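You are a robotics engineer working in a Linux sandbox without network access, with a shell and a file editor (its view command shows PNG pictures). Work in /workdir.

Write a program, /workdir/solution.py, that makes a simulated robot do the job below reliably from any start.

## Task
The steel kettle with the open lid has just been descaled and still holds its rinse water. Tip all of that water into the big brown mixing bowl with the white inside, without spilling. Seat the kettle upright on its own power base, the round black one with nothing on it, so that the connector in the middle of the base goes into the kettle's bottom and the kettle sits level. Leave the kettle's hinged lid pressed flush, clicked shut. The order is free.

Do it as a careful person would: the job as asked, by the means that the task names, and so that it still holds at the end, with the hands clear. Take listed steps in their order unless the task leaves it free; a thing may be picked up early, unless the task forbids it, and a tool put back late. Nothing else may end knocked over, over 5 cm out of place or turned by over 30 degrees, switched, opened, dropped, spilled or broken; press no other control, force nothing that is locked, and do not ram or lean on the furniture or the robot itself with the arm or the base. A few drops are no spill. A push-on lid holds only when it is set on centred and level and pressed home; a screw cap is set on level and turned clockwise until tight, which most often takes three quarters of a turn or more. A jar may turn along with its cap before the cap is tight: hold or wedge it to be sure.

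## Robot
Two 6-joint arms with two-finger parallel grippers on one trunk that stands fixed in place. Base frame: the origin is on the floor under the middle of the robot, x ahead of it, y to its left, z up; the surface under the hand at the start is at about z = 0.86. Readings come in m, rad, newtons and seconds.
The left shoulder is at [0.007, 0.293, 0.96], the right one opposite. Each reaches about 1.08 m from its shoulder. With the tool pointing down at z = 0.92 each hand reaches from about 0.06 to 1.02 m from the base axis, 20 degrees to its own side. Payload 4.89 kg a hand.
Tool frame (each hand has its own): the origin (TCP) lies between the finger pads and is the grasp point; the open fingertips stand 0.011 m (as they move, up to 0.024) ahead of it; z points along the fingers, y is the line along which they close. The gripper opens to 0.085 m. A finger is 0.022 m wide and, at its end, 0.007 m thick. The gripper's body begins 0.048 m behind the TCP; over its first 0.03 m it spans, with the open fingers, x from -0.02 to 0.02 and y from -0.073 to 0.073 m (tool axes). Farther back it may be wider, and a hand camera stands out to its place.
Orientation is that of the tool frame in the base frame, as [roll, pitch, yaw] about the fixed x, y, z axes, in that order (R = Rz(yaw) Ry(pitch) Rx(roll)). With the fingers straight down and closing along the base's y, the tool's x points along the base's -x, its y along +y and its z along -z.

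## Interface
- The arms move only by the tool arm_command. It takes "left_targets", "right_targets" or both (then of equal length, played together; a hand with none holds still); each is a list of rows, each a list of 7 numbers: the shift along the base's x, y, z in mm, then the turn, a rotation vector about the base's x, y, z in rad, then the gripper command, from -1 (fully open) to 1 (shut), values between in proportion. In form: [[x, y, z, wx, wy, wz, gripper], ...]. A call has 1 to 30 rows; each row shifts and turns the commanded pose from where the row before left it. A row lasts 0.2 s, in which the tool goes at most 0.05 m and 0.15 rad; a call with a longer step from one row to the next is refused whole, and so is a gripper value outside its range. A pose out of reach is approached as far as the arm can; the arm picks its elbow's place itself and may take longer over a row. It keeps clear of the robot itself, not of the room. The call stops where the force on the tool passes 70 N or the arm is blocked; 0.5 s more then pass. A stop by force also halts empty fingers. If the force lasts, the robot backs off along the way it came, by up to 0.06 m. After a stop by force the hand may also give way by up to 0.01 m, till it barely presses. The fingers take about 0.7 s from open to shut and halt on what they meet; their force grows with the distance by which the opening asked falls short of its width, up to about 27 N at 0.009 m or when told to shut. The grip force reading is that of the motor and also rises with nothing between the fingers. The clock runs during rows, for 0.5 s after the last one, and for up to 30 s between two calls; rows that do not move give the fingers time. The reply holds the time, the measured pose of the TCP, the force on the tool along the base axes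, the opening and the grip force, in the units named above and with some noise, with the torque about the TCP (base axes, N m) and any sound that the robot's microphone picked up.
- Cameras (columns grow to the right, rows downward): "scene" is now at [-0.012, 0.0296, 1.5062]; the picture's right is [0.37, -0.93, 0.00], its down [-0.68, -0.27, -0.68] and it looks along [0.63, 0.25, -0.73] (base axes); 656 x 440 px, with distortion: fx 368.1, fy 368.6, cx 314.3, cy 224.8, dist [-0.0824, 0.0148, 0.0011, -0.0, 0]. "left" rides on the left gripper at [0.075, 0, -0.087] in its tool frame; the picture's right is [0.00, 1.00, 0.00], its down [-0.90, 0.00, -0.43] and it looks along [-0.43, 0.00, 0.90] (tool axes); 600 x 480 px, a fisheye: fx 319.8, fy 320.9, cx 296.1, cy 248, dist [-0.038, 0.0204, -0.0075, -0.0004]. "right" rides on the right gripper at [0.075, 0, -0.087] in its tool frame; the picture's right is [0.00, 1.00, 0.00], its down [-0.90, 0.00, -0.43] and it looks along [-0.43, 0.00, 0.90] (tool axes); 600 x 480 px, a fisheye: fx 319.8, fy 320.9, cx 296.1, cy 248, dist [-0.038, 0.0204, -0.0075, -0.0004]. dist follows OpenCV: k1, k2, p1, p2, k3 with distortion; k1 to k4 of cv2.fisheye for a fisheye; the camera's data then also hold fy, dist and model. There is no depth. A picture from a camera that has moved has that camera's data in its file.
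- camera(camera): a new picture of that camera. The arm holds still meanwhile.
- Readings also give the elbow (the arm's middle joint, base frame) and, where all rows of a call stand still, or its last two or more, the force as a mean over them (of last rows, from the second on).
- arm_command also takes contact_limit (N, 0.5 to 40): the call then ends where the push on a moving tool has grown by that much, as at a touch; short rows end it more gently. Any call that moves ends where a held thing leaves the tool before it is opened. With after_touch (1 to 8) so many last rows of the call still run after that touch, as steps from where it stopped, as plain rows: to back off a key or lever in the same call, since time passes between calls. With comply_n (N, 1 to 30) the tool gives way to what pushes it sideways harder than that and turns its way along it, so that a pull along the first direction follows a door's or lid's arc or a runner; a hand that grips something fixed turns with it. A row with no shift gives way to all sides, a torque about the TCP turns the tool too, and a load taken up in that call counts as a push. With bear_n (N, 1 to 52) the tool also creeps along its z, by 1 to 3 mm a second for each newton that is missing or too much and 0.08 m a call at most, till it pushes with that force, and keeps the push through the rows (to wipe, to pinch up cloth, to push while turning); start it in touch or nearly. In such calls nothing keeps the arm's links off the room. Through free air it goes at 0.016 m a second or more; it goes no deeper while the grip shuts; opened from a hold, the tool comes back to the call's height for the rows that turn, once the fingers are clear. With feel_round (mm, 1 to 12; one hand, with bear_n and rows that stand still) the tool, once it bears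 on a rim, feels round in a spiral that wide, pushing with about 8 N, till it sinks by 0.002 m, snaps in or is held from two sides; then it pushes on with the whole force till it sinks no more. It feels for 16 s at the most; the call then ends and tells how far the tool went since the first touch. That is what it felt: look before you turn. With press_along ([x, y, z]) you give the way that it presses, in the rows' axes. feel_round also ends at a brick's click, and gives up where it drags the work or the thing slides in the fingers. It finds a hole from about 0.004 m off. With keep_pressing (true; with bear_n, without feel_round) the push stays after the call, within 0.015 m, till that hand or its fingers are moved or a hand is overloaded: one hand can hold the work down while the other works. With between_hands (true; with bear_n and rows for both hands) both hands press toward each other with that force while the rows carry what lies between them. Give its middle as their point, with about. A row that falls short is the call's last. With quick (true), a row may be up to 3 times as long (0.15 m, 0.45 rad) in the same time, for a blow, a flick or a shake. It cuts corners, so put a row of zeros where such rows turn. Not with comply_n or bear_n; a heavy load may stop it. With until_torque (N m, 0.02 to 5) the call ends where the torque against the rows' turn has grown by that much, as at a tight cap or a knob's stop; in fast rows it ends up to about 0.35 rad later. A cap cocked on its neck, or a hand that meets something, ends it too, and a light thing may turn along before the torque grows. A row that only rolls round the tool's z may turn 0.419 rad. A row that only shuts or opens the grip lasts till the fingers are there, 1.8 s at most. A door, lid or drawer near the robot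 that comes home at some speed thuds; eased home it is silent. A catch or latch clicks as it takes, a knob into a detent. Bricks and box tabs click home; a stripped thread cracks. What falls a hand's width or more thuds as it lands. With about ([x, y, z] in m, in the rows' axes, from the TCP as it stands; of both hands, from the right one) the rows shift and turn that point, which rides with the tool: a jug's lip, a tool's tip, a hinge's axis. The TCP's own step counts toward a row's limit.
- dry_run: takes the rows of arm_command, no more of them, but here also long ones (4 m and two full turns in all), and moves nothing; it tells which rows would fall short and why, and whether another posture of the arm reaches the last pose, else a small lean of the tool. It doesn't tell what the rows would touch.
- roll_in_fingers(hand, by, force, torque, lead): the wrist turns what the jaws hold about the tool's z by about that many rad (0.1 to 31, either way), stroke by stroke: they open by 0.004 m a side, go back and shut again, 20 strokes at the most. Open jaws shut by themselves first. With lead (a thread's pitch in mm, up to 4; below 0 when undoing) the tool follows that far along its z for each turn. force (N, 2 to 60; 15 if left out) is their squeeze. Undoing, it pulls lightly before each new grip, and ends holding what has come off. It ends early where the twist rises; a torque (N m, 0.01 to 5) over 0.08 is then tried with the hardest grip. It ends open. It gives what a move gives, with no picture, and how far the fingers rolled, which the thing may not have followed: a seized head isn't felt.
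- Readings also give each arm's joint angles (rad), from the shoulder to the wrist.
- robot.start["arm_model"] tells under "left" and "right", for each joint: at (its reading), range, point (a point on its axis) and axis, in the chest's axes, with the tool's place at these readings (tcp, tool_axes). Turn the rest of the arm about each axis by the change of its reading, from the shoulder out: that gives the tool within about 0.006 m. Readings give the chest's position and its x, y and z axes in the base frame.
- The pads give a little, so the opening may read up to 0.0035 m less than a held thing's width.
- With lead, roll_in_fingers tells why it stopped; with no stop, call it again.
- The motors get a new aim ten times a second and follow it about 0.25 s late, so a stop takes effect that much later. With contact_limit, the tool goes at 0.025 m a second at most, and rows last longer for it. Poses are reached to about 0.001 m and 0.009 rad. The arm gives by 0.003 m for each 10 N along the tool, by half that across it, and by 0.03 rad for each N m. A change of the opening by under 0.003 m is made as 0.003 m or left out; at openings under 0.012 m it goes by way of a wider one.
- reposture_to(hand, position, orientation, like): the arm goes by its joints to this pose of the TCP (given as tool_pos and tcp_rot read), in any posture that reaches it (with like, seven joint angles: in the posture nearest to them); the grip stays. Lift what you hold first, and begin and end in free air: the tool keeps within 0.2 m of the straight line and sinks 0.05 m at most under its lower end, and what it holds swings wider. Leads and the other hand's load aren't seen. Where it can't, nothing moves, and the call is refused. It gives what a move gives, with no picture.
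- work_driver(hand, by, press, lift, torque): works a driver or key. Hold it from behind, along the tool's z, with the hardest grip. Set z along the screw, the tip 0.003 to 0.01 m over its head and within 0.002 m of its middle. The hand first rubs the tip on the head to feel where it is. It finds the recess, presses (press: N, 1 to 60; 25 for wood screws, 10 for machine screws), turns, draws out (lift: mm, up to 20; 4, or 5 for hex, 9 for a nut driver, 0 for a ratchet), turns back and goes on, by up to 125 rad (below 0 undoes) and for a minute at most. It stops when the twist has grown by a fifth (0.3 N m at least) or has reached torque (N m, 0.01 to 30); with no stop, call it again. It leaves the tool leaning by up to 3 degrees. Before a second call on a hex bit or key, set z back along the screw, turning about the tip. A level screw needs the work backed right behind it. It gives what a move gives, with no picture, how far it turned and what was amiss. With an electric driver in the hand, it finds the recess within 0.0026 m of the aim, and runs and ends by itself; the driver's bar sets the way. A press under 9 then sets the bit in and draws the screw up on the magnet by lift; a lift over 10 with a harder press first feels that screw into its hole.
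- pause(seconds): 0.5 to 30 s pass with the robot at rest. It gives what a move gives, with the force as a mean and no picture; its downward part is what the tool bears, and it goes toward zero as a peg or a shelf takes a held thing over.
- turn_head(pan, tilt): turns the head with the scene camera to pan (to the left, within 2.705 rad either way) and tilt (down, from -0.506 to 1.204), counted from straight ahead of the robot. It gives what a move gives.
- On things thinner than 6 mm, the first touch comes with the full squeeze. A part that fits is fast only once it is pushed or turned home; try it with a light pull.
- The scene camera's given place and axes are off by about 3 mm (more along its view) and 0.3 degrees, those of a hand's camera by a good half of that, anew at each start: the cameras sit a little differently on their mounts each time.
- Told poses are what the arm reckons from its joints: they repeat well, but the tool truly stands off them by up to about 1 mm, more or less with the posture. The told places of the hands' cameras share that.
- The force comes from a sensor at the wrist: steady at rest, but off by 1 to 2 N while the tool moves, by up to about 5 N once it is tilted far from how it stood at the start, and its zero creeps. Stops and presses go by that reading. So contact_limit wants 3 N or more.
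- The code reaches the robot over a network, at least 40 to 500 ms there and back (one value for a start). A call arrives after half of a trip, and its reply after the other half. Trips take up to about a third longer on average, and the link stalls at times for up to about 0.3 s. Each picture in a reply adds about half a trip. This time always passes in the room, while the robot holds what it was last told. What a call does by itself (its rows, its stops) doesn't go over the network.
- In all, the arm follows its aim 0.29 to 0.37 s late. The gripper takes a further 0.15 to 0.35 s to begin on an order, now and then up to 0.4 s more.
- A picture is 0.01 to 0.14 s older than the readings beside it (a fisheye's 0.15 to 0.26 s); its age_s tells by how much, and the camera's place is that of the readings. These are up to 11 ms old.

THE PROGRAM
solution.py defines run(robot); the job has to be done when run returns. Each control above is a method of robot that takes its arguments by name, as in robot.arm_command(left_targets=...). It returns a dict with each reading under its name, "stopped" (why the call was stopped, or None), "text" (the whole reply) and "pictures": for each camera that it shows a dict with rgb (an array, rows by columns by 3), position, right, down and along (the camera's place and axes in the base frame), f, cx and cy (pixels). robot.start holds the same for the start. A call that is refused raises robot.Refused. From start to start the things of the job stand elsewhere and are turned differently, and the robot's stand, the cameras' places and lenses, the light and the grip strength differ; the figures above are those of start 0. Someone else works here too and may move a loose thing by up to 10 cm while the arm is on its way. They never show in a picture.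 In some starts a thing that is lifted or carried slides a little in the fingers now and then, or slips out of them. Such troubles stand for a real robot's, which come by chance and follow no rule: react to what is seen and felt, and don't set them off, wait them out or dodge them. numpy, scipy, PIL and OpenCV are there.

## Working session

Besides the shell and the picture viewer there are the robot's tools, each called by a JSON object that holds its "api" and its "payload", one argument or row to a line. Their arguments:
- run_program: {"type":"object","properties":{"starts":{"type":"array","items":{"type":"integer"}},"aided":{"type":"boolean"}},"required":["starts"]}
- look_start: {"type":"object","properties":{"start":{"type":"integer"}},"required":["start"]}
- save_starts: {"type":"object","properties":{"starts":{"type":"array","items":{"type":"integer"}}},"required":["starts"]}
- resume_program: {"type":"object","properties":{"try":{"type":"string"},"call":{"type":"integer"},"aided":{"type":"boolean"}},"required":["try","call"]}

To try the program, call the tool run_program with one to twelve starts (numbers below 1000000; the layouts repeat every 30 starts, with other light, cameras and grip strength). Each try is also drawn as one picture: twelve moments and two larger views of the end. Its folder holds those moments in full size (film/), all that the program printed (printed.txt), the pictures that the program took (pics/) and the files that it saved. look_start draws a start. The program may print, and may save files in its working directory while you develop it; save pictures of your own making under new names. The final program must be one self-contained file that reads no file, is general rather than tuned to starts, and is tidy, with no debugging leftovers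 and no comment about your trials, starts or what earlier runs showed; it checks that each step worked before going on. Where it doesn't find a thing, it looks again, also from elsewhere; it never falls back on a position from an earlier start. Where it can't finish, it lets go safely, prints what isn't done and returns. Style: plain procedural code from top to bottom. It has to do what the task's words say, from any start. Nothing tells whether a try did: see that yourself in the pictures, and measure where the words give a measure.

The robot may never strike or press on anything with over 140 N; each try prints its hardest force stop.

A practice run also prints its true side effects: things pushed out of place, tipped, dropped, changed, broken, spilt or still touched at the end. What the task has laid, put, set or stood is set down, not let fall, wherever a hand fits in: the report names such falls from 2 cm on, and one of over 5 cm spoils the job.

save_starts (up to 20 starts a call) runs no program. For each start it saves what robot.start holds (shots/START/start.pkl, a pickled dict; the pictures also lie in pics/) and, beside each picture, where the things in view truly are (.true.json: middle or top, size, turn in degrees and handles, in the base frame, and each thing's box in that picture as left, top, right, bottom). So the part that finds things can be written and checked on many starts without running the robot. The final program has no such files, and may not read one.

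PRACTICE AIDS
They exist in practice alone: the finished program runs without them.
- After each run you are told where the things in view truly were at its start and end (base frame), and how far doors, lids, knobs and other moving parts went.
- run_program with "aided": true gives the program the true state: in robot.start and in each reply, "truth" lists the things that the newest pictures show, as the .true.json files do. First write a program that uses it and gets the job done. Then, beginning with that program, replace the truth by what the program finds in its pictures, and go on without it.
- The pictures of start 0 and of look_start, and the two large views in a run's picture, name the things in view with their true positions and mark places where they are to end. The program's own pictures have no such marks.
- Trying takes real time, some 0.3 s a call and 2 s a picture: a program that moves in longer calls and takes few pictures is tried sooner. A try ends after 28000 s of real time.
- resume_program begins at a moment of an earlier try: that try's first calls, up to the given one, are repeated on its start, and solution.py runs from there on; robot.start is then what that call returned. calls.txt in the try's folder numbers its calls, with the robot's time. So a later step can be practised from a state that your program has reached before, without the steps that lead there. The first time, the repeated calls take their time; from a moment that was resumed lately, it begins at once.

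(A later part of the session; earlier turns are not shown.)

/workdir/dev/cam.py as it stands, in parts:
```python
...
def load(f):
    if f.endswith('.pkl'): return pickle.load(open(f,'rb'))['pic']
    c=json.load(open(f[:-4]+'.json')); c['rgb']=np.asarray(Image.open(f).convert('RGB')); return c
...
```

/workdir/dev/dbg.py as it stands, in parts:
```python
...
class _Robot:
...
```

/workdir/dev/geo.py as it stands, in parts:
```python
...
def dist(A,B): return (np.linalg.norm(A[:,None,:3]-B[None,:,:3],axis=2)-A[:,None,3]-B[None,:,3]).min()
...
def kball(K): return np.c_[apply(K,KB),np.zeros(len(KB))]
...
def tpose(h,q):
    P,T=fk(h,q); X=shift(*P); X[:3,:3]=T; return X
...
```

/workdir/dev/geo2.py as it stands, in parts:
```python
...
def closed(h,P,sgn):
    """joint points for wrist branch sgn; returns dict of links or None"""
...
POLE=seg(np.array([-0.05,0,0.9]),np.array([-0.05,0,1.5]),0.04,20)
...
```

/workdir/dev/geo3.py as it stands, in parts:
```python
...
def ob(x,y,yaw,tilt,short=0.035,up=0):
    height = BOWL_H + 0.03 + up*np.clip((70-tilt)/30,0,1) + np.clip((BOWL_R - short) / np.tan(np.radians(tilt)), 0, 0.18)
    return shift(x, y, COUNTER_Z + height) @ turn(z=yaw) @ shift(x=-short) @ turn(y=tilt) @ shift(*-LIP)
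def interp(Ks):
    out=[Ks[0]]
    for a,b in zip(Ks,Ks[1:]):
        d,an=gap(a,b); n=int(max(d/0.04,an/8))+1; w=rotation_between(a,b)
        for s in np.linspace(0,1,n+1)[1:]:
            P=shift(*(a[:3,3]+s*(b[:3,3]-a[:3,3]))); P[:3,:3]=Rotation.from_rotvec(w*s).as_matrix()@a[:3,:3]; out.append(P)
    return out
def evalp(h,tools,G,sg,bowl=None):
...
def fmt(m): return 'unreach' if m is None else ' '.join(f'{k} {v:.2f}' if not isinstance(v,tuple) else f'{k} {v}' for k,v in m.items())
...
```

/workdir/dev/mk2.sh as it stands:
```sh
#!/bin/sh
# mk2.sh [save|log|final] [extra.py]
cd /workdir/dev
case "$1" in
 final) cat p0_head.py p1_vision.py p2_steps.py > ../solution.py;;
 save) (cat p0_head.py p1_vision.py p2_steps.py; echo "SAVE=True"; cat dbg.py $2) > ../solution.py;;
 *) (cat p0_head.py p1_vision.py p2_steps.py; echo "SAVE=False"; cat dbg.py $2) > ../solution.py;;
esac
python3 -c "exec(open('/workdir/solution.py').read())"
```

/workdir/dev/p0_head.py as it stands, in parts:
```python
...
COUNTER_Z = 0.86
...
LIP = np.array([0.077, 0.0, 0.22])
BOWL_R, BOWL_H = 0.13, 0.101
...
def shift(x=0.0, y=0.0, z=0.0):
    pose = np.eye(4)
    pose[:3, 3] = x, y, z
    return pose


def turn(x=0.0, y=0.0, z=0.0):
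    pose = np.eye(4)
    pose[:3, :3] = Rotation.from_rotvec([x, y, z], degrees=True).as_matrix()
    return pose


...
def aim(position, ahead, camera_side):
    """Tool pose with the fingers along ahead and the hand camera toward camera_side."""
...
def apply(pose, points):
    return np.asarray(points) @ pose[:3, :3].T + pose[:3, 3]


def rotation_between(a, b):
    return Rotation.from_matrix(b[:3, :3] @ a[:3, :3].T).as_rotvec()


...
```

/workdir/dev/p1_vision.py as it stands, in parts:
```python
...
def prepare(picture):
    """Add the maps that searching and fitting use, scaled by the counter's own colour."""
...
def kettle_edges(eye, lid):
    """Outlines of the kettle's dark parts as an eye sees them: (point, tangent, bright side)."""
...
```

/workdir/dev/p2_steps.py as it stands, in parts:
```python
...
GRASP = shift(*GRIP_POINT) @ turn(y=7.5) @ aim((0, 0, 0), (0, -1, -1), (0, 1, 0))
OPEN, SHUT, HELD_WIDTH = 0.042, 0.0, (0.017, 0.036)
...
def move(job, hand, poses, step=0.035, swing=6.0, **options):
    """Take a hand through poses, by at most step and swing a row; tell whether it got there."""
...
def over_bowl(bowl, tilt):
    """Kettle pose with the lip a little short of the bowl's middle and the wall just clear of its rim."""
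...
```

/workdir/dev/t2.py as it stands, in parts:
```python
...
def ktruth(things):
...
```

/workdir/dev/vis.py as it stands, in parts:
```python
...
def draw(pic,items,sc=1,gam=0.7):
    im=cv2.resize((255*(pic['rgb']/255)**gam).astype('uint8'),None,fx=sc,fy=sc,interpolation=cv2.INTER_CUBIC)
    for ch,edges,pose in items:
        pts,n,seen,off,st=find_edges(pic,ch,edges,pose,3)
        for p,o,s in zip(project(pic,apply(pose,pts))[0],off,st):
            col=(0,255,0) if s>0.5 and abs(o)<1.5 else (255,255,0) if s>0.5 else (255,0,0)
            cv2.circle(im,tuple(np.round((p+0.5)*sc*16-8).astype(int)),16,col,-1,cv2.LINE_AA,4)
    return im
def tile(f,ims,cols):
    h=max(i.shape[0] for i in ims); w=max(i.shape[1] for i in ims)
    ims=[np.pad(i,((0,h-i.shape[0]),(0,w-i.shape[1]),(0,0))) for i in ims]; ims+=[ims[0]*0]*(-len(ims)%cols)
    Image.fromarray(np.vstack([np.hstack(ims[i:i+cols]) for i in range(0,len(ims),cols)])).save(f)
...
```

```bash
cd /workdir; cat shots/19/pics/*scene.true.json | head -c 2500; echo; grep -h -i -E "water|spil|pour|ml" runs/01[23]*/*.txt | cut -c1-200 | head -20; ls runs; sed -n 1,12p runs/012_start0/calls.txt | cut -c1-200
```

```text
{"time_s": 0.0, "things": [{"name": "electric kettle", "centre": [0.44, -0.082, 0.97], "size": [0.225, 0.16, 0.22], "yaw": -90.0, "tilt": 0, "foot_top_z": [0.86, 1.08], "handles": [[0.44, -0.176, 1.0]], "box": [367, 183, 498, 307]}, {"name": "mixing bowl", "centre": [0.452, 0.394, 0.91], "size": [0.26, 0.26, 0.101], "yaw": -43.0, "tilt": 0, "foot_top_z": [0.86, 0.961], "box": [156, 160, 273, 251]}, {"name": "kettle base", "top": [0.71, -0.275, 0.877], "size": [0.02, 0.02], "yaw": -90.0}, {"name": "kettle lid", "centre": [0.441, -0.104, 1.138], "handles": [[0.44, -0.125, 1.158]], "moves": "turns", "axis":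 [1.0, 0.0, 0.0], "pivot": [0.44, -0.113, 1.079], "now": 81.8, "shut_open": [0.0, 82.0], "box": [461, 146, 494, 223]}, {"name": "kettle switch", "centre": [0.342, -0.106, 0.882], "handles": [[0.337, -0.109, 0.886]], "moves": "turns", "axis": [0.5, -0.87, 0.0], "pivot": [0.376, -0.087, 0.882], "now": 0.0, "shut_open": [0.0, 14.0], "box": [418, 300, 437, 324]}]}
Trying to empty the kettle: the kettle still holds water.
002_start0
003_start0
004_start0
005_start0
006_start0
007_start0
008_start0
009_start0
010_start0
011_start3
012_start0
013_start1
013_start15
013_start19
013_start3
013_start4
013_start5
013_start6
013_start9
1 2.8 s arm_command
2 9.9 s arm_command
3 14.7 s arm_command
4 16.1 s turn_head
5 17.2 s pause
6 17.4 s camera
7 24.9 s arm_command
8 28.6 s arm_command
9 29.8 s pause
10 29.9 s camera
11 32.2 s arm_command
12 33.3 s pause
```

```bash
cd /workdir/runs; for s in 4 6; do echo "=========== $s"; cut -c1-200 013_start$s/printed.txt | grep -v "kettle left\|kettle right\|find "; done; echo; grep -h "weigh\|hold left" 012_start0/printed.txt 013_start9/printed.txt | cut -c1-200
```

```text
=========== 4
    lid 82.0 q 0.92
  [17] t=49 play:444<move:459<shut_lid:636 right [0.4877, 0.0092, 1.1113] F [2.2, 1.8, -0.8] o 0.0236 stopped in row 14 (right hand): the force on the tool changed by as much as was asked; the command
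    lid 0.0 q 0.23
#10 [42] t=97 hold left q 0.71 slip [0.4 2.7 1.2 1.5 3.2 0.2] at [485.5  -2.6 909.7] tilt 27.0 err [-0.2 -2.4 -1.1 -0.8  0.4 -0.9] o 0.0259 22.8 Fz -9.7
#11 [47] t=116 hold left q 0.72 slip [ 3.   2.6 13.1  1.9 -0.6  0.3] at [490.6 350.3 984.7] tilt 31.6 err [-2.2 -2.1 -1.4 -0.2  0.9 -0.5] o 0.0239 22.5 Fz -7.9
#12 [49] t=118 bowl fisheye [605.  531.1] q 0.54 true [0.608, 0.536, 0.91]
#13 [52] t=122 hold left q 0.72 slip [ 2.9  1.9 12.5  1.9 -0.9  0. ] at [474.3 319.9 994.2] tilt 54.5 err [-2.1 -3.5  1.  -0.9  0.5 -1.2] o 0.0236 23.0 Fz -7.0
    weigh 3.40 t=141 empty_kettle:693
    weigh 3.70 t=144 empty_kettle:695
#14 [65] t=174 hold left q 0.75 slip [ 2.3 -1.3 12.2  3.5  0.4 -1.4] at [482.5  -5.8 886.9] tilt 2.2 err [ 0.8 -1.5 -2.6 -0.7  0.4 -0.7] o 0.0245 22.4 Fz -8.3
    weigh 7.70 t=177 put_back:606<empty_kettle:701
  [68] t=180 play:444<move:459<lower:589 left [0.4901, -0.1251, 1.0137] F [-3.4, -3.3, -6.6] o 0.0248 stopped in row 11 (left hand): the force on the tool changed by as much as was asked; the commande
    weigh -1.10 t=184 put_back:609<empty_kettle:701
#17 [82] t=210 base fisheye [ 757.9 -227.1] q 0.63 true [0.76, -0.225, 0.871]
#18 [85] t=213 base radial [ 765.  -228.7] q 0.92 true [0.76, -0.225, 0.871]
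#22 [99] t=240 hold right q 0.71 slip [ 0.7  3.9  2.7  1.4  1.  -0.9] at [483.3  -8.4 915.4] tilt 1.4 err [ 0.9 -3.7 -4.9 -1.4  0.8 -1.1] o 0.0245 23.2 Fz -6.1
#23 [102] t=247 hold right q 0.73 slip [  3.3   3.8  25.7   8.6   4.1 -16.4] at [ 770.3 -237.8  880.9] tilt 8.0 err [ 1.  -1.6 -5.6 -0.6  0.1 -0.4] o 0.0256 22.8 Fz -6.6
#24 [105] t=252 base radial [ 772.4 -230.8] q 0.58 true [0.766, -0.226, 0.871]
Trying to seat the kettle: the base is not where it was.
#25 [108] t=259 hold right q 0.80 slip [  2.9   4.6  24.7  17.4  12.2 -14. ] at [454.8 -35.3 876.1] tilt 12.1 err [ 0.6 -3.9 -4.5 -1.6  0.7 -1.1] o 0.0288 23.0 Fz -6.9
    weigh 7.80 t=264 put_back:606<withdraw:763
  [111] t=266 play:444<move:459<lower:589 right [0.4831, -0.1282, 1.0324] F [-1.8, 3.7, -7.6] o 0.0292 stopped in row 7 (right hand): the force on the tool changed by as much as was asked; the command
    weigh -1.30 t=270 put_back:609<withdraw:763
#28 [128] t=309 base fisheye [ 764.2 -228.4] q 0.62 true [0.766, -0.226, 0.871]
#29 [131] t=312 base radial [ 771.3 -230. ] q 0.90 true [0.766, -0.226, 0.871]
#33 [145] t=338 hold right q 0.70 slip [ 0.9  3.4  3.3  1.   0.9 -0.2] at [458.3 -16.1 915.5] tilt 0.8 err [ 1.9 -3.4 -5.2 -1.4  0.4 -1.2] o 0.0245 22.6 Fz -7.0
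#34 [148] t=345 hold right q 0.77 slip [2.  3.3 4.8 0.6 1.1 1.3] at [ 762.4 -229.9  908.8] tilt 0.2 err [ 0.7 -1.7 -4.2 -0.1  0.  -0. ] o 0.0252 22.6 Fz -6.4
#35 [151] t=348 base radial [ 773.1 -230.6] q 0.65 true [0.766, -0.226, 0.871]
#36 [153] t=349 hold right q 0.71 slip [1.9 3.3 4.8 0.5 1.  1.6] at [ 763.1 -227.8  895.4] tilt 0.3 err [ 0.8 -1.  -3.8  0.1 -0.2 -0. ] o 0.0252 22.9 Fz -6.4
  [154] t=354 play:444<move:459<lower:589 right [0.7822, -0.3507, 1.0198] F [-0.6, 2.5, -2.6] o 0.0252 stopped in row 16 (right hand): the force on the tool changed by as much as was asked; the comman
#37 [156] t=355 hold right q 0.61 slip [ 2.1  2.9  4.8 -0.1  0.7  1.3] at [ 765.6 -226.9  873. ] tilt 0.8 err [ 1.4  0.1 -2.9  0.6 -0.7  0.4] o 0.0252 22.4 Fz -4.7
Done.
=========== 6
    lid 82.0 q 0.92
  [17] t=49 play:444<move:459<shut_lid:636 right [0.542, -0.0387, 1.1127] F [-1.9, -1.8, 0.3] o 0.0235 stopped in row 15 (right hand): the force on the tool changed by as much as was asked; the comman
    lid 0.0 q 0.30
#10 [42] t=100 hold left q 0.44 slip [ 1.3  6.1  2.6  7.7  2.  -0.1] at [529.9 -52.8 907.7] tilt 28.6 err [-11.4  -3.5  14.8  -4.6   6.1   0.5] o 0.0235 43.9 Fz -14.8
#11 [47] t=120 hold left q 0.47 slip [ 2.6  6.8 12.2 11.7  1.1  0.8] at [433.2 248.3 985.3] tilt 33.1 err [-5.5  3.6  9.4  0.8  4.7 -0.9] o 0.0235 43.9 Fz -12.4
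#12 [49] t=122 bowl fisheye [613.2 378.9] q 0.71 true [0.611, 0.384, 0.91]
#13 [52] t=126 hold left q 0.74 slip [ 5.4  8.1 29.6 12.7 -1.6  0.9] at [410.1 211.8 983.2] tilt 52.1 err [-0.9 -3.  -0.2 -0.3  0.4 -1.1] o 0.0235 43.5 Fz -11.9
    weigh 9.40 t=146 empty_kettle:693
    weigh 9.30 t=149 empty_kettle:695
#14 [64] t=178 hold left q 0.88 slip [ 6.4 11.4 30.6 18.4 -0.6 -3.3] at [536.  -53.8 887.1] tilt 5.5 err [ 1.  -3.4 -1.  -0.9  0.9 -0.4] o 0.0241 43.2 Fz -11.7
    weigh 11.90 t=181 put_back:606<empty_kettle:701
  [67] t=184 play:444<move:459<lower:589 left [0.5311, -0.1683, 1.0337] F [0.9, -0.2, -11.3] o 0.0241 stopped in row 9 (left hand): the force on the tool changed by as much as was asked; the commanded
    weigh 2.90 t=188 put_back:609<empty_kettle:701
#17 [81] t=217 base fisheye [ 807.4 -270.8] q 0.38 true [0.81, -0.275, 0.871]
Trying to seat the kettle: the base is not where it was.
#20 [97] t=256 base fisheye [ 808.3 -271.2] q 0.39 true [0.81, -0.275, 0.871]
Trying to seat the kettle: the base is not where it was.
Not done: seat the kettle

#10 [42] t=96 hold left q 0.72 slip [ 1.5  2.2  1.   1.2  1.6 -0.1] at [488.6 -46.9 911.2] tilt 25.7 err [ 0.2 -4.3 -0.6 -1.1  0.4 -0.9] o 0.0253 26.6 Fz -9.1
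#11 [47] t=115 hold left q 0.79 slip [ 2.2  2.5  2.2  1.8 -0.5  0.3] at [346.2 297.3 989.8] tilt 33.3 err [-2.1 -3.7 -0.  -0.5  0.6 -1. ] o 0.0239 27.5 Fz -8.0
#13 [52] t=120 hold left q 0.69 slip [ 2.1  2.7  2.9  1.3 -1.5  1.3] at [325.9 267.3 992.9] tilt 53.7 err [-3.  -2.2  0.7 -0.1  0.8 -0.4] o 0.0236 26.9 Fz -7.1
    weigh 2.80 t=140 empty_kettle:693
    weigh 2.70 t=143 empty_kettle:695
#14 [65] t=172 hold left q 0.75 slip [ 2.3  1.7  2.1  1.7 -0.5  0.3] at [490.4 -53.6 888.8] tilt 1.1 err [ 0.9 -3.3 -1.9 -0.7  0.3 -0.8] o 0.0239 26.3 Fz -6.7
    weigh 7.20 t=175 put_back:606<empty_kettle:701
    weigh -1.50 t=182 put_back:609<empty_kettle:701
#10 [42] t=98 hold left q 0.75 slip [ 1.2  2.4  0.6  0.9 -0.5 -0.6] at [540.9 -88.7 913.3] tilt 23.5 err [-0.1 -3.5 -0.6 -1.   0.4 -0.9] o 0.0241 38.8 Fz -11.6
#11 [47] t=116 hold left q 0.76 slip [ 2.3  2.4  4.   1.2 -0.7 -0.5] at [399.4 180.  987.9] tilt 34.9 err [-3.9 -2.2  0.3 -0.1  1.  -1.5] o 0.0241 37.8 Fz -12.0
#13 [52] t=122 hold left q 0.62 slip [ 2.2  2.1  4.2  1.1 -1.1 -0.1] at [373.4 161.7 993.7] tilt 54.5 err [-3.9 -1.3  1.1 -0.3  0.7 -1.1] o 0.0238 38.7 Fz -11.6
    weigh 8.90 t=142 empty_kettle:693
    weigh 8.50 t=145 empty_kettle:695
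    weigh 8.90 t=148 empty_kettle:695
#14 [66] t=177 hold left q 0.77 slip [ 1.9  1.9  4.6  1.  -1.  -0.7] at [ 538.9 -100.3  889.5] tilt 0.1 err [ 0.9 -2.6 -2.5 -0.9  0.4 -0.7] o 0.0238 38.8 Fz -9.0
    weigh 8.40 t=180 put_back:606<empty_kettle:701
    weigh -0.20 t=187 put_back:609<empty_kettle:701
```

```bash
cd /workdir/dev; cat > g4.py <<'E'
from geo3 import *
np.set_printoptions(suppress=True,linewidth=220,precision=3)
def ob0(x,y,t): return ob(x,y,np.degrees(np.arctan2(y-0.42,x-0.06))+45,t)
for f,p in (('013_start19/snap10_left',[0.299, 0.1823, 1.1917]),('013_start19/snap17_left',[0.3022, 0.1779, 1.1959])):
    d=pickle.load(open('/workdir/runs/'+f+'.pkl','rb'))
    a=shift(z=0.18)@d['kettle']@turn(y=35)@d['hold']; b=ob0(0.45,0.398,35)@d['hold']
    w=rotation_between(a,b)
    for s in np.linspace(0.7,1,7):
        P=shift(*(a[:3,3]+s*(b[:3,3]-a[:3,3]))); P[:3,:3]=Rotation.from_rotvec(w*s).as_matrix()@a[:3,:3]
        L,i=closed('left',P,-1); print(P[:3,3],np.round(np.linalg.norm(P[:3,3]-p),3),i['e'],round(i['hd']),round(i['lift']),round(dist(L['el'],POLE),3))
d=pickle.load(open('/workdir/runs/013_start15/snap13_left.pkl','rb'))
P=ob0(0.48,0.346,35)@d['hold']; print(P[:3,3]); L,i=closed('left',P,-1); print(i['e'],dist(L['el'],POLE))
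P[:3,3]=[0.2927, 0.2111, 1.1991]; L,i=closed('left',P,-1); print(i['e'],dist(L['el'],POLE))
E
python3 g4.py; grep -n "" /workdir/runs/013_start19/calls.txt | sed -n 40,46p; ls /workdir/runs/013_start19/film
```

```text
[0.319 0.143 1.195] 0.044 [-0.221  0.192  1.222] 17 142 0.148
[0.31  0.158 1.192] 0.027 [-0.195  0.158  1.218] 24 143 0.105
[0.301 0.173 1.19 ] 0.009 [-0.158  0.131  1.222] 31 142 0.06
[0.293 0.189 1.187] 0.01 [-0.118  0.111  1.229] 37 141 0.021
[0.284 0.204 1.185] 0.027 [-0.079  0.097  1.236] 44 139 -0.007
[0.276 0.219 1.182] 0.045 [-0.043  0.089  1.242] 49 138 -0.016
[0.267 0.235 1.18 ] 0.062 [-0.011  0.086  1.249] 54 137 -0.007
[0.317 0.142 1.195] 0.039 [-0.225  0.193  1.219] 16 143 0.152
[0.309 0.157 1.192] 0.022 [-0.198  0.157  1.213] 24 143 0.106
[0.3   0.173 1.19 ] 0.008 [-0.16   0.129  1.218] 31 143 0.059
[0.292 0.188 1.187] 0.017 [-0.118  0.109  1.226] 38 141 0.019
[0.284 0.204 1.185] 0.034 [-0.078  0.096  1.234] 44 140 -0.008
[0.275 0.219 1.182] 0.051 [-0.042  0.089  1.242] 49 138 -0.016
[0.267 0.235 1.18 ] 0.069 [-0.011  0.086  1.249] 54 137 -0.007
[0.291 0.222 1.202]
[-0.039  0.108  1.264] 0.0039905145306774956
[-0.06   0.113  1.261] 0.006374623176333451
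40:40 90.9 s arm_command
41:41 91.9 s pause
42:42 92.0 s camera
43:43 97.3 s arm_command
44:44 99.2 s arm_command
45:45 105.4 s arm_command
46:46 106.4 s pause
00_0s.png
01_25s.png
02_66s.png
03_83s.png
04_111s.png
05_151s.png
06_194s.png
07_239s.png
08_262s.png
09_304s.png
10_365s.png
11_400s.png
```

```bash
cd /workdir/dev; sed -i 's/^POLE=.*/POLE=seg(np.array([-0.11,0,0.9]),np.array([-0.11,0,1.5]),0.04,20)/' geo2.py; cat > g5.py <<'E'
from geo3 import *
from multiprocessing import Pool
import itertools
def ob2(x,y,tilt,dl,dh,short,lat,up):
    yaw=np.degrees(np.arctan2(y-0.42,x-0.06))+np.interp(tilt,(50,85),(dl,dh))
    height = BOWL_H + 0.03 + max(np.clip((BOWL_R - short) / np.tan(np.radians(tilt)), 0, 0.18), up*np.clip((80-tilt)/30,0,1))
    return shift(x, y, COUNTER_Z + height) @ turn(z=yaw) @ shift(x=-short,y=-lat) @ turn(y=tilt) @ shift(*-LIP)
B=[(0.41,0.25),(0.41,0.35),(0.41,0.45),(0.41,0.55),(0.5,0.25),(0.5,0.42),(0.5,0.6),(0.65,0.25),(0.65,0.6)]
def score(m):
    if m is None: return -1
    return min(min(m[k] for k in ('ksh','kup','kfo','kel')),m['pole']-0.0,(m['sin']-0.15)/3,m['reach']*2)
def job(par):
    out=[]
    for x,y in B:
        Ks=[shift(0.45,-0.05,1.04)@turn(z=90)@turn(y=35)]+[ob2(x,y,t,*par) for t in range(35,126,10)]
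        out.append(evalp('left',interp([K@GRASP for K in Ks]),GRASP,-1))
    return out
if __name__=='__main__':
    pars=list(itertools.product((50,60,70,80),(45,55,62),(0.035,0.0),(0,0.03),(0,0.15,0.22)))
    with Pool(8) as p: R=p.map(job,pars)
    S=np.array([[score(m) for m in r] for r in R])
    for i in np.argsort(-S.min(1))[:12]: print(pars[i],S[i].round(3))
    i=S.min(1).argmax()
    for b,m in zip(B,R[i]): print(b,fmt(m))
    print()
    for j,b in enumerate(B): print(b,pars[S[:,j].argmax()],S[:,j].max().round(3))
E
nproc; time python3 g5.py
```

```text
2
(70, 55, 0.035, 0.03, 0.22) [0.052 0.029 0.01  0.012 0.041 0.05  0.04  0.011 0.011]
(60, 55, 0.0, 0.03, 0.22) [0.055 0.036 0.016 0.009 0.081 0.076 0.072 0.04  0.04 ]
(60, 62, 0.0, 0.03, 0.22) [0.068 0.037 0.016 0.009 0.066 0.076 0.064 0.014 0.013]
(60, 45, 0.0, 0.03, 0.22) [0.041 0.017 0.012 0.009 0.063 0.06  0.062 0.059 0.059]
(80, 45, 0.0, 0.03, 0.22) [0.041 0.017 0.009 0.032 0.042 0.047 0.042 0.022 0.022]
(80, 55, 0.0, 0.03, 0.22) [0.054 0.036 0.008 0.032 0.03  0.04  0.029 0.005 0.005]
(70, 55, 0.0, 0.03, 0.22) [0.055 0.036 0.004 0.013 0.052 0.061 0.051 0.02  0.019]
(70, 45, 0.0, 0.03, 0.22) [0.041 0.017 0.004 0.013 0.061 0.06  0.061 0.037 0.036]
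(50, 62, 0.0, 0.03, 0.22) [0.068 0.031 0.015 0.003 0.073 0.079 0.059 0.018 0.017]
(50, 55, 0.0, 0.03, 0.22) [0.055 0.031 0.015 0.003 0.085 0.079 0.059 0.057 0.056]
(50, 45, 0.0, 0.03, 0.22) [0.041 0.017 0.012 0.003 0.063 0.06  0.059 0.071 0.072]
(60, 62, 0.0, 0.03, 0.15) [0.068 0.03  0.005 0.002 0.066 0.073 0.064 0.014 0.013]
(0.41, 0.25) sin 0.35 ksh 0.08 kup 0.05 kfo 0.08 kw1 0.08 kel 0.11 pole 0.12 fo-gr 0.06 up-w 0.12 low 0.07 reach 0.32 u (-138, 59) q6 (-277, -124)
(0.41, 0.35) sin 0.40 ksh 0.05 kup 0.03 kfo 0.08 kw1 0.08 kel 0.11 pole 0.05 fo-gr 0.06 up-w 0.10 low 0.07 reach 0.34 u (-135, 59) q6 (-273, -124)
(0.41, 0.45) sin 0.40 ksh 0.05 kup 0.02 kfo 0.08 kw1 0.08 kel 0.11 pole 0.01 fo-gr 0.06 up-w 0.09 low 0.07 reach 0.34 u (-134, 59) q6 (-272, -124)
(0.41, 0.55) sin 0.37 ksh 0.07 kup 0.04 kfo 0.08 kw1 0.08 kel 0.11 pole 0.01 fo-gr 0.06 up-w 0.11 low 0.07 reach 0.33 u (-136, 59) q6 (-275, -124)
(0.5, 0.25) sin 0.27 ksh 0.16 kup 0.09 kfo 0.08 kw1 0.08 kel 0.10 pole 0.15 fo-gr 0.06 up-w 0.15 low 0.07 reach 0.24 u (-145, 59) q6 (-287, -124)
(0.5, 0.42) sin 0.30 ksh 0.13 kup 0.08 kfo 0.08 kw1 0.08 kel 0.10 pole 0.08 fo-gr 0.06 up-w 0.14 low 0.07 reach 0.27 u (-143, 59) q6 (-283, -124)
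(0.5, 0.6) sin 0.27 ksh 0.16 kup 0.09 kfo 0.08 kw1 0.08 kel 0.10 pole 0.10 fo-gr 0.06 up-w 0.15 low 0.07 reach 0.24 u (-146, 59) q6 (-287, -124)
(0.65, 0.25) sin 0.18 ksh 0.31 kup 0.12 kfo 0.08 kw1 0.08 kel 0.10 pole 0.20 fo-gr 0.05 up-w 0.15 low 0.07 reach 0.11 u (-158, 58) q6 (-301, -124)
(0.65, 0.6) sin 0.18 ksh 0.31 kup 0.12 kfo 0.08 kw1 0.08 kel 0.10 pole 0.18 fo-gr 0.05 up-w 0.15 low 0.07 reach 0.10 u (-158, 59) q6 (-302, -124)

(0.41, 0.25) (50, 62, 0.0, 0.03, 0.15) 0.068
(0.41, 0.35) (70, 62, 0.0, 0.03, 0.22) 0.046
(0.41, 0.45) (60, 55, 0.0, 0.03, 0.22) 0.016
(0.41, 0.55) (80, 45, 0.0, 0.03, 0.22) 0.032
(0.5, 0.25) (50, 55, 0.035, 0.03, 0) 0.085
(0.5, 0.42) (50, 55, 0.0, 0.03, 0.22) 0.079
(0.5, 0.6) (60, 55, 0.0, 0.03, 0.22) 0.072
(0.65, 0.25) (50, 55, 0.0, 0, 0) 0.073
(0.65, 0.6) (50, 55, 0.0, 0, 0) 0.072
real	0m18.091s
user	0m34.268s
sys	0m0.133s
```

```bash
cd /workdir/dev; cat > x2.py <<'E'

def run(robot):
    robot=_Robot(robot)
    job = SimpleNamespace(robot=robot, reading=robot.pause(seconds=0.5), opening={"left": SHUT, "right": OPEN}, clicks=0,
                          kettle=None, lid=0.0, hold=GRASP, carrier='left', way_back=[], mount={"scene": np.zeros(3),'left':np.zeros(3),'right':np.zeros(3)})
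    bowl=shift(0.499,0.303,0.86)
    for t in list(range(56,104,3))+[110,120,125]+list(range(120,55,-10)):
        move(job,'left',[over_bowl(bowl,t)@GRASP],0.02,1.5)
        out=[]
        for k in range(3):
            job.reading=robot.pause(seconds=1.0); out.append(-job.reading['left_contact_force'][2])
        print(t,out,job.reading['left_torque'],[l for l in job.reading['text'].split('\n') if 'heard' in l])
        if t in (74,80,86): robot.camera(camera='right'); robot.camera(camera='left')
E
./mk2.sh log x2.py
```

```text
(no output)
```

{"api": "resume_program", "payload": {
  "try": "013_start1",
  "call": 71,
  "aided": true
}}

```text
start 1: the program ran to its end; ended at 392 s after 113 calls; force stops 0; side effects: kettle tipped; kettle is still touched; picture: runs/014_start1/film.png
truly, at the start (base frame, m): electric kettle middle [0.49, -0.082, 0.97], turned -90.0 degrees; mixing bowl middle [0.499, 0.303, 0.91], turned -142.0 degrees; kettle base top [0.76, -0.275, 0.877], turned -90.0 degrees; kettle lid middle [0.491, -0.104, 1.138], turned to 81.8 degrees (shut 0.0, open 82.0); kettle switch middle [0.392, -0.106, 0.882], turned to 0.0 degrees (shut 0.0, open 14.0)
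truly, at the end (base frame, m): electric kettle middle [0.342, 0.211, 1.087], turned -150.0 degrees; mixing bowl middle [0.499, 0.303, 0.91], turned -142.0 degrees; kettle base top [0.76, -0.275, 0.877], turned -90.0 degrees; kettle lid middle [0.435, 0.265, 1.121], turned to -0.0 degrees (shut 0.0, open 82.0); kettle switch middle [0.217, 0.253, 1.06], turned to -0.0 degrees (shut 0.0, open 14.0); string loop middle [0.922, -0.12, 1.339]; kettle base middle [0.76, -0.275, 0.871], turned -102.0 degrees; coffee pot switch middle [0.658, -0.062, 0.898], turned to -0.0 degrees (shut 0.0, open 14.0); electric coffee pot middle [0.75, -0.062, 0.961], turned -78.0 degrees
truly, parts that move: kettle lid turns from 0 (shut) to 82 (open) degrees: 81.8 at the start, -0 to 81.8 on the way, -0 at the end; kettle switch turns from 0 (shut) to 14 (open) degrees: 0 at the start, 0 to 0 on the way, -0 at the end; coffee pot switch turns from 0 (shut) to 14 (open) degrees: -0 at the start, -0 to -0 on the way, -0 at the end; top stack drawer slides from 0 (shut) to 351 (open) mm: 0 at the start, 0 to 0 on the way, 0 at the end
56 [13.3, 13.4, 13.0] [-0.33, 0.35, -0.39] []
59 [12.6, 12.7, 12.9] [-0.25, 0.23, -0.32] []
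62 [13.2, 13.4, 13.5] [-0.29, 0.21, -0.45] []
65 [13.8, 13.7, 13.6] [-0.27, 0.1, -0.3] []
68 [13.7, 13.8, 13.7] [-0.25, 0.05, -0.37] []
71 [13.2, 13.3, 13.4] [-0.15, -0.06, -0.39] []
74 [14.2, 14.2, 14.3] [-0.21, -0.1, -0.42] []
77 [13.9, 14.0, 13.7] [-0.09, -0.2, -0.37] []
80 [13.6, 13.3, 13.3] [0.01, -0.29, -0.43] []
83 [13.9, 13.9, 13.9] [-0.02, -0.33, -0.38] []
86 [14.0, 13.9, 13.9] [0.02, -0.41, -0.44] []
89 [13.4, 13.4, 13.3] [0.01, -0.44, -0.41] []
92 [12.8, 12.6, 12.5] [0.06, -0.48, -0.45] []
95 [12.4, 12.4, 12.3] [0.03, -0.47, -0.35] []
98 [11.9, 11.8, 11.9] [0.07, -0.52, -0.39] []
101 [12.0, 12.2, 12.1] [0.07, -0.57, -0.33] []
110 [12.5, 12.6, 12.6] [0.12, -0.72, -0.41] []
120 [13.1, 13.0, 13.1] [0.16, -0.88, -0.38] []
125 [12.8, 12.6, 12.7] [0.29, -0.95, -0.32] []
120 [13.0, 12.9, 12.8] [0.24, -0.89, -0.36] []
110 [12.7, 12.8, 12.7] [0.12, -0.71, -0.36] []
100 [12.2, 12.4, 12.3] [0.03, -0.54, -0.43] []
90 [11.5, 11.4, 11.4] [0.02, -0.35, -0.39] []
80 [11.2, 11.3, 11.3] [-0.12, -0.17, -0.39] []
70 [11.1, 11.1, 11.2] [-0.24, 0.08, -0.46] []
60 [10.5, 10.6, 10.6] [-0.29, 0.24, -0.4] []
```

```bash
cd /workdir/dev; cat > g6.py <<'E'
from geo3 import *
from multiprocessing import Pool
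import itertools
def ob2(x,y,tilt,dl,dh,short,lat,up):
    yaw=np.degrees(np.arctan2(y-0.42,x-0.06))+np.interp(tilt,(55,85),(dl,dh))
    height = BOWL_H + 0.035 + np.interp(tilt,(55,70,85,95),(up,0.035+0.4*(up-0.07),0.012,0))
    return shift(x, y, COUNTER_Z + height) @ turn(z=yaw) @ shift(x=-short,y=-lat) @ turn(y=tilt) @ shift(*-LIP)
B=[(0.41,0.25),(0.41,0.35),(0.41,0.45),(0.41,0.55),(0.45,0.42),(0.5,0.25),(0.5,0.42),(0.5,0.6),(0.65,0.25),(0.65,0.6)]
def score(m):
    if m is None: return -1
    return min(min(m[k] for k in ('ksh','kup','kfo','kel')),m['pole']-0.0,(m['sin']-0.15)/3,m['reach']*2)
def job(par):
    out=[]
    for x,y in B:
        Ks=[ob2(x,y,t,*par) for t in range(55,116,10)]
        out.append(evalp('left',[K@GRASP for K in Ks],GRASP,-1))
    return out
if __name__=='__main__':
    pars=list(itertools.product((45,55,65,75),(45,55,62,68),(0.03,0.0,-0.015),(0,0.03,0.05),(0.09,0.15,0.22)))
    with Pool(2) as p: R=p.map(job,pars)
    S=np.array([[score(m) for m in r] for r in R])
    for i in np.argsort(-S.min(1))[:8]: print(pars[i],S[i].round(3))
    print()
    for j,b in enumerate(B):
        for i in np.argsort(-S[:,j])[:3]: print(b,pars[i],fmt(R[i][j]))
E
time python3 g6.py | cut -c1-150
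```

```text
(45, 55, -0.015, 0.05, 0.15) [0.075 0.054 0.05  0.065 0.076 0.097 0.102 0.096 0.051 0.05 ]
(45, 55, -0.015, 0.05, 0.22) [0.075 0.054 0.05  0.065 0.076 0.097 0.102 0.096 0.051 0.05 ]
(45, 55, 0.0, 0.05, 0.15) [0.073 0.052 0.048 0.063 0.074 0.094 0.101 0.092 0.047 0.046]
(45, 55, 0.0, 0.05, 0.22) [0.073 0.052 0.048 0.063 0.074 0.094 0.101 0.092 0.047 0.046]
(55, 55, -0.015, 0.05, 0.09) [0.075 0.054 0.05  0.065 0.076 0.088 0.101 0.087 0.045 0.044]
(55, 55, -0.015, 0.05, 0.22) [0.075 0.054 0.05  0.065 0.076 0.088 0.101 0.087 0.045 0.044]
(55, 55, -0.015, 0.05, 0.15) [0.075 0.054 0.05  0.065 0.076 0.088 0.101 0.087 0.045 0.044]
(55, 55, 0.0, 0.05, 0.15) [0.073 0.052 0.048 0.063 0.074 0.084 0.097 0.083 0.04  0.04 ]

(0.41, 0.25) (45, 62, 0.03, 0.05, 0.22) sin 0.43 ksh 0.12 kup 0.09 kfo 0.25 kw1 0.18 kel 0.15 pole 0.14 fo-gr 0.06 up-w 0.13 low 0.11 reach 0.24 u (-1
(0.41, 0.25) (55, 62, 0.03, 0.05, 0.09) sin 0.43 ksh 0.10 kup 0.09 kfo 0.25 kw1 0.18 kel 0.15 pole 0.13 fo-gr 0.06 up-w 0.13 low 0.11 reach 0.33 u (-1
(0.41, 0.25) (55, 62, 0.03, 0.05, 0.22) sin 0.43 ksh 0.13 kup 0.09 kfo 0.25 kw1 0.18 kel 0.15 pole 0.14 fo-gr 0.06 up-w 0.13 low 0.11 reach 0.26 u (-1
(0.41, 0.35) (55, 68, 0.03, 0.05, 0.22) sin 0.42 ksh 0.12 kup 0.08 kfo 0.26 kw1 0.18 kel 0.15 pole 0.08 fo-gr 0.06 up-w 0.12 low 0.11 reach 0.27 u (-1
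(0.41, 0.35) (55, 68, 0.0, 0.05, 0.15) sin 0.45 ksh 0.10 kup 0.08 kfo 0.25 kw1 0.18 kel 0.15 pole 0.08 fo-gr 0.06 up-w 0.12 low 0.11 reach 0.32 u (-13
(0.41, 0.35) (55, 68, 0.0, 0.05, 0.22) sin 0.45 ksh 0.12 kup 0.08 kfo 0.25 kw1 0.18 kel 0.15 pole 0.10 fo-gr 0.06 up-w 0.12 low 0.11 reach 0.26 u (-13
(0.41, 0.45) (55, 68, 0.03, 0.05, 0.22) sin 0.43 ksh 0.11 kup 0.08 kfo 0.25 kw1 0.18 kel 0.15 pole 0.10 fo-gr 0.06 up-w 0.11 low 0.11 reach 0.27 u (-1
(0.41, 0.45) (65, 68, 0.0, 0.05, 0.22) sin 0.44 ksh 0.11 kup 0.08 kfo 0.25 kw1 0.18 kel 0.15 pole 0.09 fo-gr 0.06 up-w 0.12 low 0.11 reach 0.28 u (-13
(0.41, 0.45) (55, 68, 0.0, 0.05, 0.15) sin 0.47 ksh 0.09 kup 0.08 kfo 0.25 kw1 0.18 kel 0.15 pole 0.10 fo-gr 0.06 up-w 0.12 low 0.11 reach 0.32 u (-13
(0.41, 0.55) (55, 68, -0.015, 0.05, 0.22) sin 0.43 ksh 0.13 kup 0.09 kfo 0.25 kw1 0.18 kel 0.15 pole 0.17 fo-gr 0.06 up-w 0.13 low 0.11 reach 0.25 u (
(0.41, 0.55) (45, 68, -0.015, 0.05, 0.22) sin 0.43 ksh 0.12 kup 0.09 kfo 0.24 kw1 0.18 kel 0.15 pole 0.20 fo-gr 0.06 up-w 0.13 low 0.11 reach 0.23 u (
(0.41, 0.55) (55, 68, -0.015, 0.05, 0.15) sin 0.43 ksh 0.11 kup 0.09 kfo 0.25 kw1 0.18 kel 0.15 pole 0.15 fo-gr 0.06 up-w 0.13 low 0.11 reach 0.32 u (
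(0.45, 0.42) (45, 62, 0.03, 0.05, 0.22) sin 0.43 ksh 0.12 kup 0.09 kfo 0.25 kw1 0.18 kel 0.15 pole 0.13 fo-gr 0.06 up-w 0.13 low 0.11 reach 0.24 u (-1
(0.45, 0.42) (55, 62, 0.03, 0.05, 0.22) sin 0.43 ksh 0.13 kup 0.09 kfo 0.25 kw1 0.18 kel 0.15 pole 0.10 fo-gr 0.06 up-w 0.13 low 0.11 reach 0.26 u (-1
(0.45, 0.42) (55, 62, -0.015, 0.05, 0.09) sin 0.47 ksh 0.10 kup 0.09 kfo 0.24 kw1 0.18 kel 0.14 pole 0.11 fo-gr 0.06 up-w 0.14 low 0.11 reach 0.29 u (
(0.5, 0.25) (45, 55, -0.015, 0.03, 0.09) sin 0.48 ksh 0.15 kup 0.11 kfo 0.23 kw1 0.18 kel 0.12 pole 0.18 fo-gr 0.06 up-w 0.16 low 0.11 reach 0.21 u (-
(0.5, 0.25) (45, 55, -0.015, 0.03, 0.15) sin 0.48 ksh 0.17 kup 0.11 kfo 0.23 kw1 0.18 kel 0.12 pole 0.18 fo-gr 0.06 up-w 0.16 low 0.11 reach 0.21 u (-
(0.5, 0.25) (45, 55, -0.015, 0.03, 0.22) sin 0.48 ksh 0.17 kup 0.11 kfo 0.23 kw1 0.18 kel 0.12 pole 0.19 fo-gr 0.06 up-w 0.16 low 0.11 reach 0.20 u (-
(0.5, 0.42) (45, 55, -0.015, 0.05, 0.15) sin 0.48 ksh 0.15 kup 0.10 kfo 0.24 kw1 0.18 kel 0.12 pole 0.18 fo-gr 0.06 up-w 0.16 low 0.11 reach 0.23 u (-
(0.5, 0.42) (45, 55, -0.015, 0.05, 0.22) sin 0.48 ksh 0.16 kup 0.10 kfo 0.24 kw1 0.18 kel 0.12 pole 0.20 fo-gr 0.06 up-w 0.16 low 0.11 reach 0.21 u (-
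(0.5, 0.42) (45, 55, -0.015, 0.05, 0.09) sin 0.48 ksh 0.13 kup 0.10 kfo 0.24 kw1 0.18 kel 0.12 pole 0.18 fo-gr 0.06 up-w 0.16 low 0.11 reach 0.23 u (-
(0.5, 0.6) (45, 55, -0.015, 0.03, 0.09) sin 0.48 ksh 0.15 kup 0.11 kfo 0.23 kw1 0.18 kel 0.12 pole 0.25 fo-gr 0.06 up-w 0.16 low 0.11 reach 0.21 u (-1
(0.5, 0.6) (45, 55, -0.015, 0.03, 0.15) sin 0.48 ksh 0.17 kup 0.11 kfo 0.23 kw1 0.18 kel 0.12 pole 0.25 fo-gr 0.06 up-w 0.16 low 0.11 reach 0.21 u (-1
(0.5, 0.6) (45, 55, -0.015, 0.03, 0.22) sin 0.48 ksh 0.18 kup 0.11 kfo 0.23 kw1 0.18 kel 0.12 pole 0.27 fo-gr 0.06 up-w 0.16 low 0.11 reach 0.20 u (-1
(0.65, 0.25) (45, 45, 0.03, 0.05, 0.09) sin 0.41 ksh 0.29 kup 0.11 kfo 0.23 kw1 0.18 kel 0.09 pole 0.23 fo-gr 0.05 up-w 0.15 low 0.11 reach 0.08 u (-1
(0.65, 0.25) (45, 45, 0.03, 0.05, 0.15) sin 0.41 ksh 0.30 kup 0.11 kfo 0.23 kw1 0.18 kel 0.09 pole 0.23 fo-gr 0.05 up-w 0.15 low 0.11 reach 0.08 u (-1
(0.65, 0.25) (45, 45, 0.03, 0.05, 0.22) sin 0.41 ksh 0.30 kup 0.11 kfo 0.23 kw1 0.18 kel 0.09 pole 0.24 fo-gr 0.05 up-w 0.15 low 0.11 reach 0.08 u (-1
(0.65, 0.6) (45, 45, 0.03, 0.05, 0.09) sin 0.41 ksh 0.29 kup 0.11 kfo 0.23 kw1 0.18 kel 0.09 pole 0.31 fo-gr 0.05 up-w 0.15 low 0.11 reach 0.07 u (-13
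(0.65, 0.6) (45, 45, 0.03, 0.05, 0.15) sin 0.41 ksh 0.30 kup 0.11 kfo 0.23 kw1 0.18 kel 0.09 pole 0.31 fo-gr 0.05 up-w 0.15 low 0.11 reach 0.07 u (-13
(0.65, 0.6) (45, 45, 0.03, 0.05, 0.22) sin 0.41 ksh 0.30 kup 0.11 kfo 0.23 kw1 0.18 kel 0.09 pole 0.31 fo-gr 0.05 up-w 0.15 low 0.11 reach 0.07 u (-13
real	0m14.369s
user	0m26.690s
sys	0m0.269s
```

```bash
cd /workdir/dev; cat > g7.py <<'E'
from geo3 import *
from t2 import ktruth
np.set_printoptions(suppress=True,linewidth=220,precision=3)
for f in ['013_start15/snap09_left','013_start19/snap09_left','013_start19/snap16_left','013_start1/snap12_left','013_start3/snap13_left']:
    d=pickle.load(open('/workdir/runs/'+f+'.pkl','rb')); q=np.array(d['r']['left_joint angles']); K=ktruth(d['T'].values())[0]
    L,i=closed('left',tpose('left',q),-1); print(f,round(dist(L['w1'],kball(K)),3),round(dist(L['fo'],kball(K)),3),apply(np.linalg.inv(K),i['w1']),apply(np.linalg.inv(K),L['w1'][0,:3]))
for e,ry,rz,gz in ((45,7.5,0,0.143),(50,7.5,0,0.143),(55,7.5,0,0.143),(45,3.5,0,0.143),(50,3.5,0,0.143),(45,0,0,0.143),(45,7.5,8,0.143),(50,7.5,5,0.143),(50,5,5,0.143),(45,7.5,0,0.155),(50,7.5,0,0.15)):
    G=shift(-0.1256,0,gz)@turn(y=ry)@turn(z=rz)@aim((0,0,0),(0,-np.cos(np.radians(e)),-np.sin(np.radians(e))),(0,1,0))
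    out=[]
    for kx,ky,yaw in ((0.49,-0.05,90),(0.44,-0.1,90),(0.40,-0.1,90),(0.42,-0.19,90),(0.44,-0.1,96),(0.44,-0.1,84),(0.6,-0.15,90)):
        K=shift(kx,ky,0.86)@turn(z=yaw); r=closed('left',K@G,-1)
        out.append(np.nan if r is None else min(dist(r[0]['w1'],kball(K)),dist(r[0]['fo'],kball(K))))
    print(e,ry,rz,gz,np.array(out))
E
python3 g7.py
```

```text
013_start15/snap09_left 0.012 0.026 [0.03  0.107 0.261] [0.046 0.081 0.261]
013_start19/snap09_left 0.012 0.027 [0.032 0.11  0.257] [0.048 0.085 0.257]
013_start19/snap16_left 0.011 0.026 [0.023 0.106 0.264] [0.038 0.08  0.264]
013_start1/snap12_left 0.019 0.034 [0.036 0.118 0.256] [0.053 0.094 0.256]
013_start3/snap13_left 0.015 0.03 [0.033 0.114 0.256] [0.05  0.089 0.256]
45 7.5 0 0.143 [0.02  0.01  0.008 0.007 0.007 0.019 0.024]
50 7.5 0 0.143 [0.029 0.023 0.022 0.022 0.023 0.029 0.032]
55 7.5 0 0.143 [0.04  0.037 0.035 0.031 0.03  0.04  0.042]
45 3.5 0 0.143 [0.019 0.012 0.011 0.011 0.012 0.018 0.022]
50 3.5 0 0.143 [0.029 0.026 0.027 0.027 0.025 0.029 0.031]
45 0 0 0.143 [0.019 0.015 0.015 0.015 0.016 0.019 0.022]
45 7.5 8 0.143 [0.02  0.016 0.017 0.018 0.018 0.02  0.023]
50 7.5 5 0.143 [0.029 0.027 0.027 0.027 0.025 0.029 0.031]
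50 5 5 0.143 [0.03  0.029 0.03  0.027 0.025 0.03  0.032]
45 7.5 0 0.155 [0.027 0.02  0.018 0.018 0.018 0.027 0.03 ]
50 7.5 0 0.15 [0.035 0.03  0.029 0.029 0.029 0.034 0.037]
```

```bash
cd /workdir/dev; cat > c1.py <<'E'
from t2 import *
ims=[]
for f in ['013_start3/snap12_left','013_start3/snap14_left','013_start3/snap17_left','013_start3/snap26_right','013_start3/snap30_right','013_start6/snap10_left']:
    d=pickle.load(open('/workdir/runs/'+f+'.pkl','rb')); pic=prepare(d['pic']); K=ktruth(d['T'].values())[0]
    ims.append(draw(pic,[('light',lambda e:kettle_edges(e,0.0),K)]))
tile('/tmp/a.png',ims,3)
E
python3 c1.py
```

```text
(no output)
```

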